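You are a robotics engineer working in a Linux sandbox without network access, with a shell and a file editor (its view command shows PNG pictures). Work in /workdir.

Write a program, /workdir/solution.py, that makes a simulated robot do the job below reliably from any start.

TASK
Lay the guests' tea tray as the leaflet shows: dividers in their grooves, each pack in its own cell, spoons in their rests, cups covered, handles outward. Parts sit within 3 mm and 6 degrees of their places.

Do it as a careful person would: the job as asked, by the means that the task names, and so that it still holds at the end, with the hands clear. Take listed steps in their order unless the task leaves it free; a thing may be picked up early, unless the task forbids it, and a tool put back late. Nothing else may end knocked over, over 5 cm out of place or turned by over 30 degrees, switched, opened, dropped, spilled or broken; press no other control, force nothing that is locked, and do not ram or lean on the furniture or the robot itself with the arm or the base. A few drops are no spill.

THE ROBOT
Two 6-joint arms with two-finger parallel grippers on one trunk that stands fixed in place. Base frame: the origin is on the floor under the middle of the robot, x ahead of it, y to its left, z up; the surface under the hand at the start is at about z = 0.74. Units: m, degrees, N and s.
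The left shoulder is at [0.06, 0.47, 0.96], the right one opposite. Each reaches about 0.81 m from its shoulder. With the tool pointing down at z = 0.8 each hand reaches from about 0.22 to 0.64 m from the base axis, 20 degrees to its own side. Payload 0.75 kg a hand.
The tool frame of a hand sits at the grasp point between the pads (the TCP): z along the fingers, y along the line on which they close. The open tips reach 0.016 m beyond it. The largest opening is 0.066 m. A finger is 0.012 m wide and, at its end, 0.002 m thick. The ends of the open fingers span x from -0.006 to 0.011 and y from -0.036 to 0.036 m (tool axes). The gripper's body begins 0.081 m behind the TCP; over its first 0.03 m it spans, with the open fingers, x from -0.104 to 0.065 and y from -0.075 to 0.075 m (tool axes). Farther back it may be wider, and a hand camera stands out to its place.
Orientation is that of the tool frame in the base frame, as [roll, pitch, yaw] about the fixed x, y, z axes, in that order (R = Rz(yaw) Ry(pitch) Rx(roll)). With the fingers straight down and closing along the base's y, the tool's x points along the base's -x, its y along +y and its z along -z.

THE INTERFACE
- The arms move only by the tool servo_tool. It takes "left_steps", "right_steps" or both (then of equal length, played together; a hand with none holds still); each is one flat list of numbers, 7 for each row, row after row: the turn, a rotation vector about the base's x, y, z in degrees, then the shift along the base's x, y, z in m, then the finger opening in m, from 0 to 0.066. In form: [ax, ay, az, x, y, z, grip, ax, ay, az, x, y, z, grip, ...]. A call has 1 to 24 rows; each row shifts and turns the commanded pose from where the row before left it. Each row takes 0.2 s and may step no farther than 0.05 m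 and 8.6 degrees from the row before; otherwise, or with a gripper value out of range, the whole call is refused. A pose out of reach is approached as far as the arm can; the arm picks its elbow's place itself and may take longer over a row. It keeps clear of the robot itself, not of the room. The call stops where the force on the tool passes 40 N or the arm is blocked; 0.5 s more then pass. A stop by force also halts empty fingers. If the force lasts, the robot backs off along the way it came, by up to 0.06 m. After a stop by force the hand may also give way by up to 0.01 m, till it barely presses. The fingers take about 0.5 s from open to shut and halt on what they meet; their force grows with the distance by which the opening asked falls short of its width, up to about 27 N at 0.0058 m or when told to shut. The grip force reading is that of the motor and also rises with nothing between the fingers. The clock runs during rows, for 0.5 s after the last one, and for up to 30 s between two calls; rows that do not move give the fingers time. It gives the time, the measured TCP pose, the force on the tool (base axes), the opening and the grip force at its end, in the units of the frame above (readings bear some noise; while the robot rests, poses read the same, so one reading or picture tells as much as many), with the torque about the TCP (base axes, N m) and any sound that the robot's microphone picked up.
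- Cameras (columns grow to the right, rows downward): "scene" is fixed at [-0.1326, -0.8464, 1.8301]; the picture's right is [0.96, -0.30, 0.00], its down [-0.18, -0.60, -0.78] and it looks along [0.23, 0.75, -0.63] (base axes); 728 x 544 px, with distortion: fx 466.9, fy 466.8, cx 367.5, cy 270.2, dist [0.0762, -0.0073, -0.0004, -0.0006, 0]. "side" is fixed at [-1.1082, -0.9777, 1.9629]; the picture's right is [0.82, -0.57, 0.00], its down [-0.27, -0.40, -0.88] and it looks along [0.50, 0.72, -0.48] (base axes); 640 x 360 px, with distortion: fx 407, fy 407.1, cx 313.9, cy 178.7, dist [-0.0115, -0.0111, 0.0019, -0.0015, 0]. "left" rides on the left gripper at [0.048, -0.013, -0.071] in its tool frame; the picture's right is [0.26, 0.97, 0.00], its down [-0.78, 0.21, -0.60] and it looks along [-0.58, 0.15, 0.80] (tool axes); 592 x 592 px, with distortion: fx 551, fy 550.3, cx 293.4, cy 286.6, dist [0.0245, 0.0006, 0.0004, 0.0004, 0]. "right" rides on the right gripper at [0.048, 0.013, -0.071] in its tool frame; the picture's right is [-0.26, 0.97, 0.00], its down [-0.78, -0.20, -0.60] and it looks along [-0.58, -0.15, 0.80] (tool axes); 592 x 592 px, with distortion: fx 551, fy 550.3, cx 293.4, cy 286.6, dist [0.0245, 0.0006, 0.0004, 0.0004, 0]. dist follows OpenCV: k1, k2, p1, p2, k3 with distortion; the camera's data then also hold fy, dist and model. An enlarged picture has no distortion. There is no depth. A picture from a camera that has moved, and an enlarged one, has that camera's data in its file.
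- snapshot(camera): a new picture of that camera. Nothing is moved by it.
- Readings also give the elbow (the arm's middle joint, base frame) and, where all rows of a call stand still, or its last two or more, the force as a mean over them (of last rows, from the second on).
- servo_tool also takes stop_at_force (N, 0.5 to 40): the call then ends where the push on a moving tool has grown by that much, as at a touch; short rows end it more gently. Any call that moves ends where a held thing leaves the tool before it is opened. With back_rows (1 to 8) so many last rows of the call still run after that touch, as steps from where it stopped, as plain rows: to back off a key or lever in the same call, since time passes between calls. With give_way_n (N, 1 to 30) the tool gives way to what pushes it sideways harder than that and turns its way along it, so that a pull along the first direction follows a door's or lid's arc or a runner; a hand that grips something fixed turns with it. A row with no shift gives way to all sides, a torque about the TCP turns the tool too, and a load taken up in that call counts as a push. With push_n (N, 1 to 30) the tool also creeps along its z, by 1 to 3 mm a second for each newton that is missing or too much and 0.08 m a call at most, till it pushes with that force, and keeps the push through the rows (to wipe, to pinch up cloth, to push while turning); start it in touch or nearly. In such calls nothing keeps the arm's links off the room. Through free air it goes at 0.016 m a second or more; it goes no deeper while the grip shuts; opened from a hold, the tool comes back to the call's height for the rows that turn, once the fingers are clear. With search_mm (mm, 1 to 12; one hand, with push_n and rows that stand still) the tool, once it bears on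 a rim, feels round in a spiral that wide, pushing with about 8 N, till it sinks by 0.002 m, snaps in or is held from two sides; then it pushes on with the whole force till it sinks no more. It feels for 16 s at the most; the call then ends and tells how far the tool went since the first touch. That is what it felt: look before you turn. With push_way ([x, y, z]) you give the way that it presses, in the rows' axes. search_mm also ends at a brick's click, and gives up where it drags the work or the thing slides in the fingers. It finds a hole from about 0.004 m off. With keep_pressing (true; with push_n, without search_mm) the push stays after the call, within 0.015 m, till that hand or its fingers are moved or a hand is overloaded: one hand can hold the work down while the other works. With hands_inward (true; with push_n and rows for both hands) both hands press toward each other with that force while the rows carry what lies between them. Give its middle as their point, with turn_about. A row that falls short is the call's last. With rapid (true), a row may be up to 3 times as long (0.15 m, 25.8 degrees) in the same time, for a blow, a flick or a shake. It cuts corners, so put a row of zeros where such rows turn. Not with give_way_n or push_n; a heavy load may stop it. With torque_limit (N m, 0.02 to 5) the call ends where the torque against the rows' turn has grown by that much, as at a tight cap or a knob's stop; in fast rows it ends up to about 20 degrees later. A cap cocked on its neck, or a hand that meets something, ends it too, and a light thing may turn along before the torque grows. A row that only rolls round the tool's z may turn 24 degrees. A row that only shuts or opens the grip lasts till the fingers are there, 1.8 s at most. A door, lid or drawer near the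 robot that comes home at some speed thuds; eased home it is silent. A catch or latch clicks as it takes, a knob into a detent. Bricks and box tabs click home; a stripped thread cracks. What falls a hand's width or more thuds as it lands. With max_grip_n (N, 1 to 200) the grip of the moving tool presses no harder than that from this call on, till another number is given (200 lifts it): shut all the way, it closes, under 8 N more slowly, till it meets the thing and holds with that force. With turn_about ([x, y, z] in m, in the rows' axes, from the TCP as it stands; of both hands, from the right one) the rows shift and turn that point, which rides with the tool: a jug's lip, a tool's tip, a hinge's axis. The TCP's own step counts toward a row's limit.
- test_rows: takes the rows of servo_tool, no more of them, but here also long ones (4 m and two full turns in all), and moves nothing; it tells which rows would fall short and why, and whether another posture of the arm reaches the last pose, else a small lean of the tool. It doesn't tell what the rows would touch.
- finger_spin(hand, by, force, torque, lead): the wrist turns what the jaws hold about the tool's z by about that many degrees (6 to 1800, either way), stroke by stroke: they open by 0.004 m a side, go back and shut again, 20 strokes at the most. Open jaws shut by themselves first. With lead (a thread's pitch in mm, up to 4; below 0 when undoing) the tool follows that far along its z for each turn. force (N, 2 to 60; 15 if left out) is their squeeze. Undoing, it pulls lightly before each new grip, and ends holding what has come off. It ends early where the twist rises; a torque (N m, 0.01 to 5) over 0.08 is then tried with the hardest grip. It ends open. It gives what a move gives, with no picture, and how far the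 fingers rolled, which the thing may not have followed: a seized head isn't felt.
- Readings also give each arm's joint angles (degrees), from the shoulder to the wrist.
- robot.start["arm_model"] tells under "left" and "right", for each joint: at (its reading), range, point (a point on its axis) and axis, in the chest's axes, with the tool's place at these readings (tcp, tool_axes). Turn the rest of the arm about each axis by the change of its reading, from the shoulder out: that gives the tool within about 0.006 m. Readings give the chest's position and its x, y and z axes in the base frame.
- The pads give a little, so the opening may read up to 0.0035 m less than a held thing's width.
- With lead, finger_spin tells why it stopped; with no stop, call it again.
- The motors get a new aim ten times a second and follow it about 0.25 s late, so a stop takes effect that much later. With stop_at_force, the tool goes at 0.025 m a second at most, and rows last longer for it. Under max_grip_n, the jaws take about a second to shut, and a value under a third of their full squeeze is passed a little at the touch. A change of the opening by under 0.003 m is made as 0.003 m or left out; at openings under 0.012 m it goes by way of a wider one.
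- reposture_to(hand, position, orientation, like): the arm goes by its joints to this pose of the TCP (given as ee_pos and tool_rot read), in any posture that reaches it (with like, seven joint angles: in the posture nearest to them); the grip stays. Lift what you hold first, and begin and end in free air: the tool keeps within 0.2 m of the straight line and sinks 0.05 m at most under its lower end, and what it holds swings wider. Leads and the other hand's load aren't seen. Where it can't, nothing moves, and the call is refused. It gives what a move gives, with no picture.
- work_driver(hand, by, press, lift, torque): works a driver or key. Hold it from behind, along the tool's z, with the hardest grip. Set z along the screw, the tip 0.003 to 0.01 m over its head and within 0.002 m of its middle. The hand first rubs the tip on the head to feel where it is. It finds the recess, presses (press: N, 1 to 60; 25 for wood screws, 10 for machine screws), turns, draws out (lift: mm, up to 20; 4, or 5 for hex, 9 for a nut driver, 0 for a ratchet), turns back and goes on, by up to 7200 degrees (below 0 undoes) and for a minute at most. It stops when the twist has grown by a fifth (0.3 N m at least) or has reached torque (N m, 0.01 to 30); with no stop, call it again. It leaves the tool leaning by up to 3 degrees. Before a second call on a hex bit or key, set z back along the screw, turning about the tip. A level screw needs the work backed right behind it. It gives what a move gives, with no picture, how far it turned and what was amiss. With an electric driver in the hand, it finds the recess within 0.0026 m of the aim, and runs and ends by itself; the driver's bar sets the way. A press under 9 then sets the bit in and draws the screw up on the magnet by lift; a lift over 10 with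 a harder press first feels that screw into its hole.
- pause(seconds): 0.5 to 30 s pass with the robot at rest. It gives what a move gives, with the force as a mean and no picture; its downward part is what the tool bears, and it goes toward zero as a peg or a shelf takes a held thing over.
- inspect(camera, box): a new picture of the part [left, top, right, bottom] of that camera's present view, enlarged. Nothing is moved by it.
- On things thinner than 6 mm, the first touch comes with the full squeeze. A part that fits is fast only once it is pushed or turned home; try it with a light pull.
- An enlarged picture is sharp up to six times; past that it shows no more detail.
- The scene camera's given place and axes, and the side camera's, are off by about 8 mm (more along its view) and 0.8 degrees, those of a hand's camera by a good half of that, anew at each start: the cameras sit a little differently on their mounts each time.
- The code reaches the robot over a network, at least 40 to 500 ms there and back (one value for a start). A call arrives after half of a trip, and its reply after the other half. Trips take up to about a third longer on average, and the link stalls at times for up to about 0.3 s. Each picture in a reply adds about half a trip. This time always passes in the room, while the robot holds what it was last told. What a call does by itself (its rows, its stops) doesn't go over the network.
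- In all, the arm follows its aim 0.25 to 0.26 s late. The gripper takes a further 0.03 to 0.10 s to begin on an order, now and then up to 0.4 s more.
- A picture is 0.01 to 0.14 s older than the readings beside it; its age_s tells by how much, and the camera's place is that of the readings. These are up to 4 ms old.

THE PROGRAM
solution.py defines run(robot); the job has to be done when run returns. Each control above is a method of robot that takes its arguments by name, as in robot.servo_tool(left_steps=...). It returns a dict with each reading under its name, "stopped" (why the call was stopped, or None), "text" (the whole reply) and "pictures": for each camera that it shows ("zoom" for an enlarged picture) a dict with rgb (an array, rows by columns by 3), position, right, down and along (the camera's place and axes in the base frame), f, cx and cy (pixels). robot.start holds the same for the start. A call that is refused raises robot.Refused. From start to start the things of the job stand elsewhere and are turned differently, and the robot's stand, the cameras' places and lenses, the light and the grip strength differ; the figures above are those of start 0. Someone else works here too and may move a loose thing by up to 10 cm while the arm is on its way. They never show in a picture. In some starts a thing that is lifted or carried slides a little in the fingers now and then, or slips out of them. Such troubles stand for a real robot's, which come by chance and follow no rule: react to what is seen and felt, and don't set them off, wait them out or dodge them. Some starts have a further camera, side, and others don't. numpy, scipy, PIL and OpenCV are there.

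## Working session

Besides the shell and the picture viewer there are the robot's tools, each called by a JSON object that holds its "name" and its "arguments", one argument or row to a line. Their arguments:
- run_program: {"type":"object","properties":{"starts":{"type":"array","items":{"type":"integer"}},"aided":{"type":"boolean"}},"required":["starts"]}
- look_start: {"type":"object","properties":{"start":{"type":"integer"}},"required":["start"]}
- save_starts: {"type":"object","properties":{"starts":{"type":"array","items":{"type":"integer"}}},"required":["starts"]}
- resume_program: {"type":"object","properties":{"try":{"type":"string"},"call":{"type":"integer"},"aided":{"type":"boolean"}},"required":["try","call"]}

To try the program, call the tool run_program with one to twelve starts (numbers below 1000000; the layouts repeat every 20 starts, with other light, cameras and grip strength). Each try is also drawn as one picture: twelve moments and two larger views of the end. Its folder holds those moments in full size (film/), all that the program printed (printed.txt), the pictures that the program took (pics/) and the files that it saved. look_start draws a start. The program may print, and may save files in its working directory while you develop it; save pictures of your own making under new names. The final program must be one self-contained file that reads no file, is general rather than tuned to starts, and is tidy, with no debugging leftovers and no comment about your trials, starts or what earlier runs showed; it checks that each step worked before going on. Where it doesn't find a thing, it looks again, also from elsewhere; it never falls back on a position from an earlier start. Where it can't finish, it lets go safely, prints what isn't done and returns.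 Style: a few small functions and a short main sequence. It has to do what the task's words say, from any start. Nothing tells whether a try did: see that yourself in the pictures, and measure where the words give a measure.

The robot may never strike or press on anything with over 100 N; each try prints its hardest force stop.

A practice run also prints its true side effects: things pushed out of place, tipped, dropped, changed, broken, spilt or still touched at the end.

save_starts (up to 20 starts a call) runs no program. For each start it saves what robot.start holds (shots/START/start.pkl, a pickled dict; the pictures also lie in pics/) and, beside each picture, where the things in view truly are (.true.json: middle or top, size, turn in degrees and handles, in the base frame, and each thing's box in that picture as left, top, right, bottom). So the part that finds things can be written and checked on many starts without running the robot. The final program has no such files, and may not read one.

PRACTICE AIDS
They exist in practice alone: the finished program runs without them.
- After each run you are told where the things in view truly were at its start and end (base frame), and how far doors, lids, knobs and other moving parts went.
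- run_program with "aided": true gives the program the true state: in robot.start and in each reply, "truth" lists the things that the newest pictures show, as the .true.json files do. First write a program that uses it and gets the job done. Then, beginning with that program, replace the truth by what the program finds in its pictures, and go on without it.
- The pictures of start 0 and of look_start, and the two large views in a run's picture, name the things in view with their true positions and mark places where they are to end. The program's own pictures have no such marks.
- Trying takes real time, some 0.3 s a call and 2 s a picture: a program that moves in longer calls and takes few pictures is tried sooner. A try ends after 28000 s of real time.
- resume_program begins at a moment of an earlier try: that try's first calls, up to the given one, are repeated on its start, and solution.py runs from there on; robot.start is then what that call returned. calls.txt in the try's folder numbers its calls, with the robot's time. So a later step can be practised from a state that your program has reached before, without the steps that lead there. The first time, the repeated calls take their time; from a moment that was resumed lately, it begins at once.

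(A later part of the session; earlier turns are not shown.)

View /workdir/runs/015_start17/film.png

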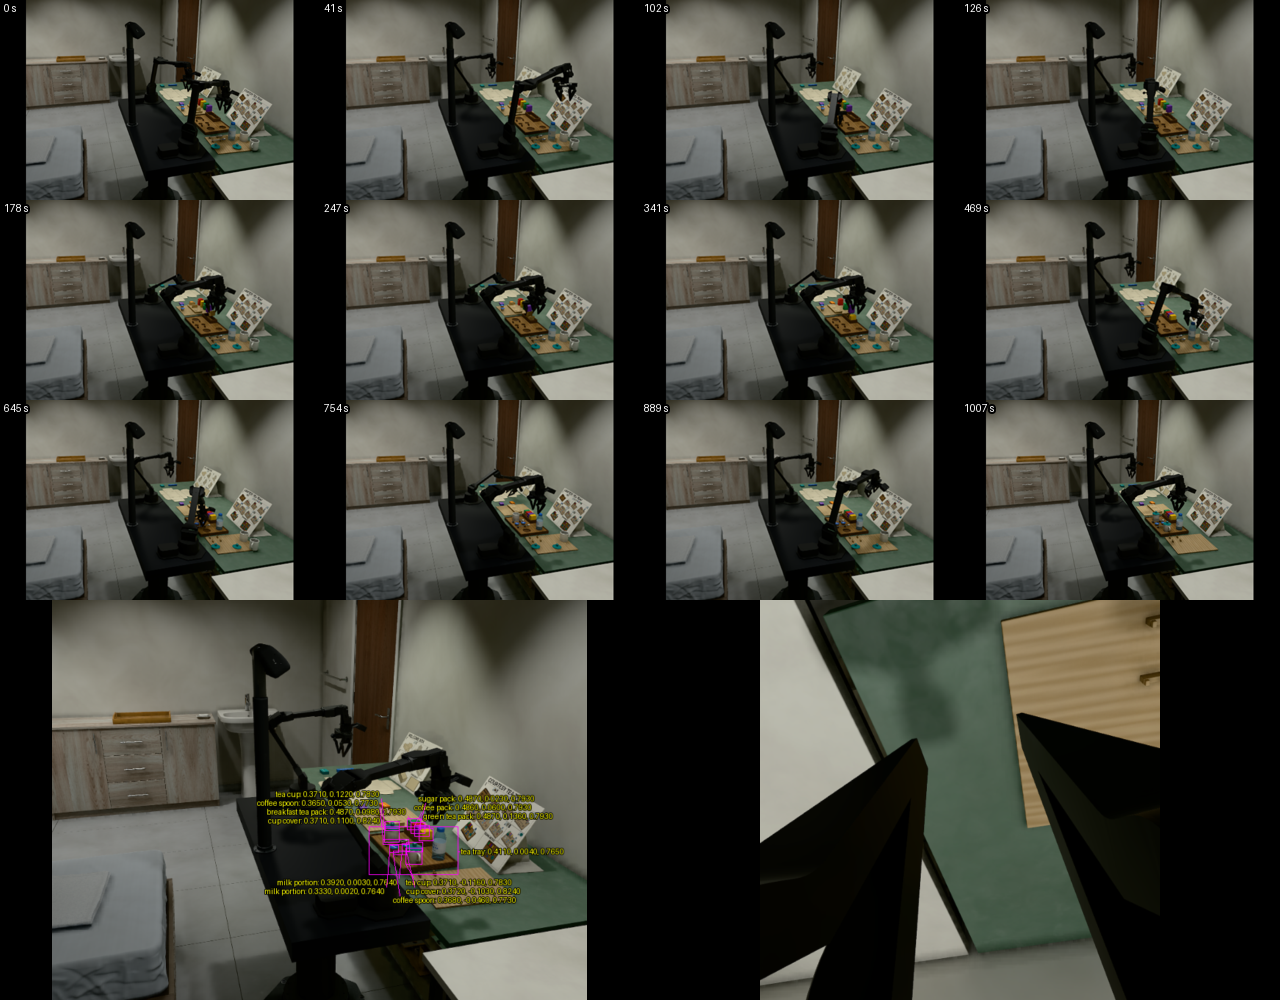

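```bash
cd /workdir; grep -v "    settle\|   lower \|   settle" runs/015_start17/notes.txt | cut -c1-130 | head -150
```

```text
  71 #39 calibrated 38 0.82 0 [0.46 0.02] -88.79
  71 #39 pull [-0.04 -0.02  0.  ]
  71 #39  pull grip right 10.15 [  34.18 -117.     35.6 ] 10.00
 104 #46  rim gripped 5.90
 108 #47  pulled [13.83 -1.49  0.28] [8.2 7.6 0.4]
 109 #48  pulled [ 1.84 -3.16  0.03] [ 8.4  6.3 -2.8]
   0 #58  tray refound 0.75 mm[1.6 1.0 0.2] deg[0.0 -0.0 -1.0]
   0 #58 CARRY divider left 1.60 final [0.48 0.29] [0.49 0.04] lean [7.95 8.  ] 56.50
   0 #61   confirm 0.67 mm[-0.2 0.2 0.2] deg[-0.2 0.1 -0.2]
   0 #64   confirm 0.59 mm[0.2 -0.2 -0.2] deg[-0.0 0.2 -0.1]
 143 #68   gripped 56.20 mm[0.3 1.0 -0.2] deg[-0.2 -0.1 -0.4]
   0 #71   held 0.54 mm[-0.5 0.7 0.8] deg[0.7 -0.7 0.1]
   0 #71   tray 0.75 mm[-0.2 -0.0 -0.0] deg[-0.0 0.0 0.0]
 157 #77   lowered to 28.41 mm[-0.3 1.1 28.4] deg[0.1 -0.5 0.2]
   0 #79   held 0.57 mm[-0.0 0.1 0.1] deg[0.4 -0.1 0.1]
   0 #79   tray 0.76 mm[0.4 -0.1 0.1] deg[0.0 -0.0 0.0]
 167 #85   lowered to 29.26 mm[1.2 -1.1 29.3] deg[-0.1 -0.5 -0.0]
   0 #87   held 0.57 mm[-0.9 -0.5 0.4] deg[-0.4 1.3 0.2]
   0 #87   tray 0.76 mm[-0.2 -0.2 0.0] deg[0.0 -0.0 -0.0]
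 176 #93   lowered to 28.71 mm[2.2 0.7 28.7] deg[0.2 -0.5 0.2]
   0 #95   held 0.54 mm[-1.7 -0.1 0.2] deg[-0.1 2.2 0.0]
   0 #95   tray 0.75 mm[0.1 0.2 0.1] deg[0.0 -0.0 -0.0]
 190 #104   lowered to 0.02 mm[-0.6 0.5 0.0] deg[0.0 -0.5 0.1]
   0 #107   tray 0.76 mm[-0.1 0.1 -0.0] deg[-0.0 0.0 -0.0]
   0 #107   confirm 0.69 mm[-0.3 -0.4 -0.0] deg[-0.1 -0.4 0.0]
   0 #107   off 0.52 0.37
   0 #107 CARRY divider left 1.32 final [0.48 0.36] [0.49 0.08] lean [0.37 0.  ] 56.50
   0 #109   confirm 0.66 mm[-0.4 -1.1 -0.4] deg[-0.1 -0.0 -0.3]
   0 #113   confirm 0.60 mm[0.2 0.2 -0.0] deg[-0.0 -0.1 0.1]
 205 #116   gripped 55.80 mm[-0.2 0.7 0.8] deg[0.4 0.1 0.0]
   0 #119   held 0.59 mm[-0.1 0.3 0.7] deg[0.3 -0.3 -0.1]
   0 #119   tray 0.69 mm[0.1 -0.2 0.1] deg[0.0 0.0 0.0]
 219 #125   lowered to 29.57 mm[1.8 -0.9 29.6] deg[0.1 -0.3 0.2]
   0 #127   held 0.59 mm[-0.1 -0.1 0.3] deg[0.1 -0.1 -0.0]
   0 #127   tray 0.70 mm[0.1 -0.1 0.1] deg[0.0 -0.0 0.0]
 228 #133   lowered to 29.98 mm[1.9 1.6 30.0] deg[0.2 -0.5 0.3]
   0 #135   held 0.60 mm[-0.0 -0.0 0.0] deg[-0.0 0.1 0.0]
   0 #135   tray 0.70 mm[-0.3 0.1 0.1] deg[0.0 0.0 -0.0]
 238 #141   lowered to 29.68 mm[1.7 0.0 29.7] deg[0.6 -0.7 0.0]
   0 #143   held 0.59 mm[-0.7 -0.4 0.4] deg[-0.3 0.9 0.2]
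   0 #143   tray 0.71 mm[0.4 -0.1 0.0] deg[0.0 0.0 -0.0]
 247 #149   lowered to 29.65 mm[1.1 -2.2 29.6] deg[-0.4 -0.1 0.3]
   0 #153   tray 0.76 mm[-0.9 -0.8 -0.1] deg[0.0 0.0 0.1]
   0 #153   confirm 0.70 mm[0.5 0.2 -0.3] deg[-0.1 -0.1 0.1]
   0 #153   off 0.61 0.19
   0 #153 CARRY divider left 1.15 final [0.48 0.44] [0.49 0.12] lean [0.52 0.  ] 56.50
   0 #155   confirm 0.60 mm[-0.3 -0.5 -0.9] deg[0.1 -0.1 -0.3]
   0 #158   confirm 0.64 mm[0.1 -0.0 0.4] deg[-0.1 -0.1 -0.0]
 262 #160   gripped 55.80 mm[-0.1 -0.1 1.7] deg[0.2 0.3 -0.6]
   0 #163   held 0.54 mm[0.0 0.1 0.6] deg[0.3 -0.6 -0.4]
   0 #163   tray 0.73 mm[0.4 0.8 -0.0] deg[0.0 0.0 -0.1]
 280 #172   lowered to -0.07 mm[-0.2 1.1 -0.1] deg[0.1 0.1 0.0]
   0 #175   tray 0.76 mm[-0.0 0.3 -0.0] deg[0.0 0.0 0.0]
   0 #175   confirm 0.68 mm[-0.1 -0.2 -0.4] deg[0.1 -0.1 -0.1]
   0 #175   off 0.43 0.14
   0 #175 CARRY sugar left 2.01 final [0.58 0.4 ] [0.49 0.02] lean [15.98 16.  ] 48
   0 #177   confirm 0.72 mm[0.2 -1.2 -1.1] deg[-0.4 0.0 -0.2]
   0 #181   confirm 0.66 mm[-0.2 -0.2 0.7] deg[-0.1 0.3 -0.3]
 296 #185   gripped 46.40 mm[-0.7 0.7 -1.3] deg[-0.1 0.3 -0.2]
   0 #188   held 0.65 mm[0.4 0.0 -0.7] deg[-0.2 0.3 -0.2]
   0 #188   tray 0.23 mm[0.1 -0.1 0.0] deg[-0.0 -0.0 -0.0]
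 319 #200   lowered to 1.09 mm[-0.5 1.0 1.1] deg[0.1 -0.2 -0.3]
   0 #203   tray 0.83 mm[0.1 -0.2 -0.0] deg[-0.0 0.0 -0.0]
   0 #203   confirm 0.72 mm[-0.5 0.5 -0.7] deg[-0.0 0.0 -0.3]
   0 #203   off 1.02 0.26
   0 #203 CARRY coffee left 1.20 final [0.58 0.27] [0.49 0.06] lean [7.91 8.  ] 48
   0 #205   confirm 0.73 mm[0.2 -2.3 -0.9] deg[-0.5 0.0 -0.4]
   0 #209   confirm 0.72 mm[0.7 0.5 0.1] deg[0.3 -0.5 0.0]
 335 #213   gripped 46.40 mm[-0.5 -2.4 -1.3] deg[-0.3 -0.3 0.7]
   0 #216   held 0.64 mm[0.0 0.1 -0.2] deg[-0.1 0.6 0.5]
   0 #216   tray 0.67 mm[-0.4 0.2 -0.0] deg[-0.0 0.0 0.1]
 357 #228   lowered to -0.94 mm[2.8 1.2 -0.9] deg[0.1 -0.1 -0.6]
   0 #231   tray 0.85 mm[0.3 -0.1 -0.0] deg[-0.0 0.0 -0.1]
   0 #231   confirm 0.71 mm[1.7 0.1 -1.4] deg[0.1 0.3 -0.2]
   0 #231   off 2.20 0.34
   0 #231 CARRY breakfast tea left 1.00 final [0.58 0.46] [0.49 0.1 ] lean [0.51 0.  ] 48
   0 #233   confirm 0.74 mm[0.2 -1.6 -1.5] deg[-0.6 0.2 -0.4]
   0 #237   confirm 0.72 mm[0.4 0.6 0.2] deg[0.1 -0.2 0.2]
 374 #241   gripped 46.40 mm[-4.3 0.7 0.5] deg[-0.2 0.6 0.7]
   0 #244   held 0.65 mm[-0.3 0.0 -0.1] deg[-0.3 0.2 -0.3]
   0 #244   tray 0.83 mm[0.2 -0.0 0.0] deg[0.0 -0.0 -0.0]
 390 #251   lowered to 39.43 mm[2.1 2.3 39.4] deg[0.8 -0.4 -0.0]
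   0 #253   held 0.66 mm[-0.1 -0.0 -0.0] deg[-0.0 0.1 -0.1]
   0 #253   tray 0.82 mm[0.1 0.2 0.0] deg[0.0 -0.0 0.0]
 402 #261   lowered to 30.01 mm[1.7 2.9 30.0] deg[0.7 -0.3 0.0]
   0 #263   held 0.67 mm[-0.1 -0.1 0.0] deg[-0.1 0.1 -0.0]
   0 #263   tray 0.83 mm[-0.2 -0.2 -0.0] deg[-0.0 0.0 0.0]
 420 #275   lowered to -0.50 mm[1.5 2.7 -0.5] deg[0.3 -0.2 -0.1]
   0 #278   tray 0.86 mm[0.4 0.1 0.0] deg[0.0 -0.0 -0.0]
   0 #278   confirm 0.64 mm[0.3 0.9 -0.7] deg[-0.2 0.8 0.0]
   0 #278   off 1.21 0.79
   0 #278 CARRY green tea left 0.99 final [0.58 0.33] [0.49 0.14] lean [7.88 8.  ] 48
   0 #280   confirm 0.74 mm[0.1 -1.8 -1.4] deg[-0.6 0.2 -0.3]
   0 #284   confirm 0.72 mm[0.6 0.5 0.6] deg[0.2 -0.6 -0.1]
 436 #288   gripped 46.40 mm[-0.1 1.1 -2.3] deg[0.1 -0.3 -0.1]
   0 #291   held 0.65 mm[-0.1 0.3 -0.3] deg[0.1 0.4 -0.0]
   0 #291   tray 0.81 mm[0.1 -0.1 0.0] deg[0.0 0.0 -0.0]
 457 #303   lowered to -1.06 mm[1.8 2.4 -1.1] deg[0.2 -0.2 -0.4]
   0 #306   tray 0.84 mm[-0.8 0.3 0.0] deg[0.0 -0.0 0.0]
   0 #306   confirm 0.72 mm[1.7 0.7 -0.9] deg[-0.3 0.2 -0.3]
   0 #306   off 2.01 0.51
   0 #306 CARRY bottle right 0.59 final [ 0.49 -0.27] [ 0.48 -0.11] lean [8. 8.] 52.20
   0 #309   confirm 0.62 mm[-0.1 0.2 -0.1] deg[0.0 0.1 -0.1]
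   0 #312   confirm 0.58 mm[-0.7 0.1 0.1] deg[0.0 0.6 0.1]
 476 #316   gripped 50.70 mm[-0.6 -0.8 -0.2] deg[-0.4 0.3 0.5]
   0 #319   held 0.54 mm[-0.2 -0.6 1.1] deg[-0.4 -0.6 0.1]
   0 #319   tray 0.42 mm[-0.1 -0.1 0.0] deg[0.0 -0.0 -0.0]
 489 #325   lowered to 8.63 mm[2.2 -0.1 8.6] deg[0.3 -0.4 0.0]
   0 #327   held 0.55 mm[0.1 -0.1 0.1] deg[-0.0 -0.1 0.1]
   0 #327   tray 0.44 mm[-0.3 0.0 0.0] deg[0.0 -0.0 -0.0]
 500 #334   lowered to 1.46 mm[0.3 -0.1 1.5] deg[0.2 -0.3 -0.5]
   0 #337   tray 0.65 mm[0.0 -0.4 0.0] deg[0.0 -0.0 0.1]
   0 #337   confirm 0.65 mm[0.4 0.0 -0.5] deg[-0.1 0.2 -0.0]
   0 #337   off 0.64 0.23
   0 #337 CARRY milk left 1.29 final [0.37 0.43] [0.4 0. ] lean [0.98 0.  ] 36
   0 #340   confirm 0.73 mm[-0.9 0.4 0.4] deg[-0.4 0.3 -0.0]
   0 #344   confirm 0.71 mm[-0.1 -0.1 0.1] deg[-0.2 -0.2 -0.0]
 520 #348   gripped 32.80 mm[-1.0 0.2 3.1] deg[0.1 -0.2 0.1]
   0 #352   held 0.64 mm[0.5 -0.1 -0.0] deg[0.0 -0.2 0.0]
   0 #352   tray 0.70 mm[0.6 0.1 0.1] deg[-0.0 -0.0 0.0]
 538 #359   lowered to -0.07 mm[-1.0 0.2 -0.1] deg[-0.2 0.0 0.7]
   0 #362   tray 0.75 mm[0.5 0.2 0.1] deg[-0.0 -0.0 0.0]
   0 #362   confirm 0.75 mm[-0.4 -0.5 -1.6] deg[0.0 0.3 -0.0]
   0 #362   off 1.68 0.26
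   0 #362 CARRY milk left 1.03 final [0.35 0.36] [0.34 0.  ] lean [0.64 0.  ] 36
   0 #364   confirm 0.69 mm[-0.8 0.2 -0.1] deg[-0.1 -0.2 -0.0]
   0 #368   confirm 0.72 mm[-0.2 0.1 0.5] deg[-0.5 0.3 0.0]
 556 #372   gripped 32.40 mm[5.3 0.8 4.0] deg[0.4 -1.1 0.1]
   0 #375   held 0.65 mm[-0.1 0.1 0.1] deg[-0.0 -0.3 -0.0]
   0 #375   tray 0.61 mm[-0.2 0.0 0.1] deg[-0.0 -0.0 0.0]
 571 #382   lowered to 0.78 mm[1.0 0.2 0.8] deg[-0.2 -0.3 0.3]
   0 #385   tray 0.68 mm[-0.1 0.2 0.1] deg[-0.0 -0.0 -0.0]
   0 #385   confirm 0.75 mm[0.8 -0.4 -1.4] deg[-0.1 0.2 -0.0]
   0 #385   off 1.66 0.27
   0 #385 CARRY spoon right 2.12 final [ 0.39 -0.22] [0.37 0.05] lean [8.03 8.  ] 8.60
   0 #388   confirm 0.68 mm[-0.6 0.5 0.2] deg[0.7 -0.1 -0.3]
   0 #390   confirm 0.68 mm[0.1 0.3 -0.7] deg[0.4 -0.7 0.1]
 588 #393   gripped 9.00 mm[1.1 1.0 0.1] deg[0.3 0.1 -0.0]
   0 #396   held 0.58 mm[-0.5 0.7 0.7] deg[-0.9 -0.4 0.3]
   0 #396   tray 0.32 mm[-0.3 0.1 0.0] deg[-0.0 0.0 0.1]
 604 #402   lowered to 1.79 mm[-0.1 -0.0 1.8] deg[0.1 -0.2 -0.0]
   0 #405   tray 0.61 mm[-0.2 -0.0 0.1] deg[0.0 -0.0 0.0]
   0 #405   confirm 0.64 mm[-0.1 0.7 0.5] deg[-1.2 0.2 0.8]
   0 #405   off 0.87 1.44
   0 #405 CARRY spoon right 1.36 final [ 0.39 -0.27] [ 0.37 -0.05] lean [7.98 8.  ] 8.60
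   0 #407   confirm 0.66 mm[-1.2 -0.7 2.0] deg[0.3 0.0 -0.3]
   0 #410   confirm 0.61 mm[-0.0 -0.6 0.2] deg[0.1 -0.2 0.2]
 620 #414   gripped 9.00 mm[1.0 -2.1 -4.4] deg[-0.2 -0.2 0.1]
   0 #417   held 0.54 mm[-0.5 0.0 0.3] deg[-0.3 -0.1 -0.1]
   0 #417   tray 0.42 mm[-0.5 1.0 0.0] deg[0.0 -0.0 0.0]
```

```bash
cd /workdir && wc -l src/*.py dev/*.py && cat src/a_geom.py src/d_arm.py
```

```text
   126 src/a_geom.py
   139 src/b_shape.py
   132 src/c_view.py
   105 src/d_arm.py
    31 src/e_look.py
   112 src/f_calibrate.py
   137 src/g_find.py
   208 src/h_plan.py
   330 src/i_job.py
    68 dev/base.py
    38 dev/debug.py
    26 dev/e1.py
     8 dev/e2.py
    18 dev/e3.py
    24 dev/e4.py
     8 dev/e5.py
    15 dev/f1.py
    21 dev/f2.py
    31 dev/f3.py
     7 dev/f4.py
   150 dev/fit0.py
    24 dev/m1.py
    18 dev/m10.py
    12 dev/m2.py
    84 dev/m2h.py
    27 dev/m3.py
    14 dev/m4.py
    21 dev/m5.py
    22 dev/m6.py
    39 dev/m7.py
    15 dev/m8.py
    34 dev/m9.py
    12 dev/meas_shapes.py
    13 dev/mont.py
    83 dev/off.py
    23 dev/p1.py
     8 dev/p2.py
    13 dev/p3.py
     7 dev/p4.py
    14 dev/plot.py
    26 dev/t1.py
    10 dev/v1.py
    13 dev/v2.py
    21 dev/v3.py
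    18 dev/v4.py
    29 dev/v5.py
    14 dev/v6.py
    14 dev/v7.py
    11 dev/x_survey.py
  2373 total
"""Lays the guests' tea tray as the leaflet shows.

The hand cameras find the tray and the parts by fitting their known shapes to the pictures.
The tray also serves as the target on which both arms are calibrated.
Lengths are metres (shapes are written in millimetres), angles degrees, poses 4 x 4 matrices.
"""
import collections
import copy
import functools
import itertools

import cv2
import numpy as np
from scipy.ndimage import percentile_filter
from scipy.spatial import ConvexHull
from scipy.spatial.transform import Rotation

MM = 0.001
TABLE = 0.74
BOARD = TABLE + 0.008
OPEN = 0.066


# ---------------------------------------------------------------- poses

def turn(axis, angle):
    i, j = {"x": (1, 2), "y": (2, 0), "z": (0, 1)}[axis]
    a = np.radians(angle)
    T = np.tile(np.eye(4), np.shape(a) + (1, 1))
    T[..., i, i] = T[..., j, j] = np.cos(a)
    T[..., j, i], T[..., i, j] = np.sin(a), -np.sin(a)
    return T


def shift(x=0.0, y=0.0, z=0.0):
    p = np.stack(np.broadcast_arrays(x, y, z), -1)
    T = np.tile(np.eye(4), p.shape[:-1] + (1, 1))
    T[..., :3, 3] = p
    return T


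def pose(R, p):
    T = shift(*p)
    T[:3, :3] = R
    return T


def twist(x):
    """The pose with rotation vector x[:3] (radians) and shift x[3:]."""
    return pose(Rotation.from_rotvec(x[:3]).as_matrix(), x[3:])


def untwist(T):
    return np.r_[Rotation.from_matrix(T[:3, :3]).as_rotvec(), T[:3, 3]]


def inv(T):
    return np.linalg.inv(T)


def moved(T, points):
    return points @ np.swapaxes(T[..., :3, :3], -1, -2) + T[..., None, :3, 3]


def norm(v):
    return np.linalg.norm(v, axis=-1)


def unit(v):
    return v / (norm(v)[..., None] + 1e-12)


def heading(T):
    return np.degrees(np.arctan2(T[1, 0], T[0, 0]))


def tilt(T):
    return np.degrees(np.arccos(np.clip(T[..., 2, 2], -1, 1)))


def spread(degrees, millimetres):
    """Standard deviations of a twist."""
    return np.r_[np.radians(degrees) * np.ones(3), np.multiply(millimetres, MM) * np.ones(3)]


# ---------------------------------------------------------------- kinematics

UPPER, FORE, HAND, BEND = 0.30594, 0.3, 0.1997, 11.31
SIGN = {"left": -1, "right": 1}
JOINT_LOW, JOINT_HIGH = (-100, -98, 24, -125, 12, -168), (150, 69, 168, 125, 121, 168)


def shoulder(side):
    return np.array([0.06, -SIGN[side] * 0.47, 0.96])


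def links(side, q):
    """Poses of the elbow, the wrist and the tool at joint angles q."""
    s, q = SIGN[side], np.moveaxis(q, -1, 0)
    elbow = shift(*shoulder(side)) @ turn("z", s * q[0]) @ turn("y", q[1] + BEND) @ shift(z=UPPER)
    wrist = elbow @ turn("y", q[2] - BEND - 90) @ shift(FORE)
    hand = wrist @ turn("x", s * q[3]) @ turn("y", q[4]) @ turn("x", s * q[5])
    return elbow, wrist, hand @ turn("y", 90) @ shift(z=HAND)


def forward(side, q):
    return links(side, q)[2]


def inverse(side, T):
    """Joint angles for tool poses; beyond its reach the arm comes out stretched."""
    s, w = SIGN[side], T[..., :3, 3] - HAND * T[..., :3, 2] - shoulder(side)
    waist = np.degrees(np.arctan2(w[..., 1], w[..., 0]))
    bend = np.arccos(np.clip((norm(w) ** 2 - UPPER ** 2 - FORE ** 2) / (2 * UPPER * FORE), -1, 1))
    lift = np.arctan2(norm(w[..., :2]), w[..., 2]) - np.arctan2(FORE * np.sin(bend), UPPER + FORE * np.cos(bend))
    M = turn("y", 90 - np.degrees(lift + bend)) @ turn("z", -waist) @ T @ turn("y", -90)
    return np.stack([s * waist, np.degrees(lift) - BEND, np.degrees(bend) + BEND,
                     s * np.degrees(np.arctan2(M[..., 1, 0], -M[..., 2, 0])),
                     np.degrees(np.arccos(np.clip(M[..., 0, 0], -1, 1))),
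                     s * np.degrees(np.arctan2(M[..., 0, 1], M[..., 0, 2]))], -1)


def slack(q):
    """Degrees left to the nearest joint limit."""
    return np.minimum(q - JOINT_LOW, JOINT_HIGH - q).min(-1)


# ---------------------------------------------------------------- the arms

PLAY = np.array([0.2, 0.8, 0.4, 0.3, 0.3, 0.3])
ERROR_SPREAD = np.r_[2, 2, 2, 2, 2, 4, spread((0.4, 0.4, 0.01), 2), spread(0.3, 0.7)]


class Stopped(Exception):
    """A move ended early."""


class Arm:
    """One arm. Its methods take and give true poses; the calibration links them to the motors' readings."""

    def __init__(self, robot, side):
        self.robot, self.side, self.errors = robot, side, np.zeros(18)
        self.take(robot.start)
        self.aim, self.goal, self.gap, self.sag, self.way = self.read, self.angles, OPEN, np.zeros(6), np.zeros(6)
        self.lens = View(robot.start["pictures"][side])
        self.mount = self.given_mount = inv(self.read) @ self.lens.read

    def take(self, reply):
        R = Rotation.from_euler("xyz", reply[self.side + "_tool_rot"], degrees=True).as_matrix()
        self.read, self.width = pose(R, reply[self.side + "_ee_pos"]), reply[self.side + "_width"]
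        self.force, self.angles = np.array(reply[self.side + "_ft_force"]), inverse(self.side, self.read)

    def base(self, errors):
        return shift(*shoulder(self.side)) @ twist(errors[6:12]) @ shift(*-shoulder(self.side))

    def true(self, read, errors=None):
        e = self.errors if errors is None else errors
        return self.base(e) @ forward(self.side, inverse(self.side, read) + e[:6]) @ twist(e[12:])

    def solve(self, T):
        """Motor angles for true tool poses."""
        return inverse(self.side, inv(self.base(self.errors)) @ T @ inv(twist(self.errors[12:]))) - self.errors[:6]

    @property
    def tool(self):
        return self.true(self.read)

    def look(self):
        view = View(self.robot.snapshot(camera=self.side)["pictures"][self.side])
        view.arm, view.tool_read = self, view.read @ inv(self.given_mount)
        view.pose = self.camera(view)
        view.mask(fingers(round(self.width / MM)), view.pose @ inv(self.mount), 1 * MM)
        return view

    def camera(self, view, errors=None):
        return self.true(view.tool_read, errors) @ self.mount

    def send(self, poses, **options):
        """Plays commanded poses, one a row."""
        for first in range(0, len(poses), 24):
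            rows = []
            for T in poses[first:first + 24]:
                spin = np.degrees(untwist(T @ inv(self.aim))[:3]).round(1)
                step = (T[:3, 3] - self.aim[:3, 3]).round(4)
                self.aim = pose(Rotation.from_rotvec(spin, degrees=True).as_matrix() @ self.aim[:3, :3], self.aim[:3, 3] + step)
                rows += [*spin, *step, self.gap]
            reply = self.robot.servo_tool(**{self.side + "_steps": [float(v) for v in rows]}, **options)
            self.take(reply)
            if reply["stopped"]:
                self.aim = self.read
                raise Stopped(reply["stopped"])

    def follow(self, waypoints, pace=1.0, touching=False, **options):
        """Goes through motor angles, taking up each joint's play. In free air it also learns the sag."""
        poses, start = [], self.goal if touching else self.angles
        for self.goal in waypoints:
            self.way = np.where(abs(self.goal - start) > 0.04, np.sign(self.goal - start), self.way)
            lead = self.sag + self.way * PLAY
            poses += [forward(self.side, start + lead), *leg(self.side, start + lead, self.goal + lead, pace)]
            start = self.goal
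        self.send(poses, **options)
        if not touching:
            self.sag = np.clip(inverse(self.side, self.aim) - self.angles - self.way * PLAY, -4, 4)

    def move(self, T, pace=0.5, **options):
        self.follow([self.solve(T)], pace, **options)

    def settle(self, T, points, tolerance, tries=5):
        """Moves until points that ride on the tool are where the pose T has them."""
        for k in range(tries):
            self.move(T)
            miss = norm((moved(self.tool, points) - moved(T, points)) * (1, 1, 0.4)).max()
            note("   settle", k, miss * 1e3, self.angles - self.goal)  #D
            if miss < tolerance:
                break

    def set_gap(self, gap, **options):
        self.gap = gap
        self.send([self.aim], **options)


def leg(side, start, goal, pace):
    """Row poses from one set of joint angles to another, eased at both ends."""
    T = forward(side, np.linspace(start, goal, 41))
    spin = Rotation.from_matrix(T[1:, :3, :3] @ T[:-1, :3, :3].swapaxes(1, 2)).magnitude()
    length = np.r_[0, np.maximum(norm(np.diff(T[:, :3, 3], axis=0)) / 0.048, np.degrees(spin) / 8.2).cumsum()] / pace
    count = int(length[-1]) + 2 - (length[-1] < 0.4)
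    speeds = np.minimum(1, np.minimum(np.arange(count) + 0.5, count - np.arange(count) - 0.5))
    share = np.interp(speeds.cumsum() / speeds.sum() * length[-1], length, np.linspace(0, 1, 41))
    return list(forward(side, start + share[:, None] * (goal - start)))
```

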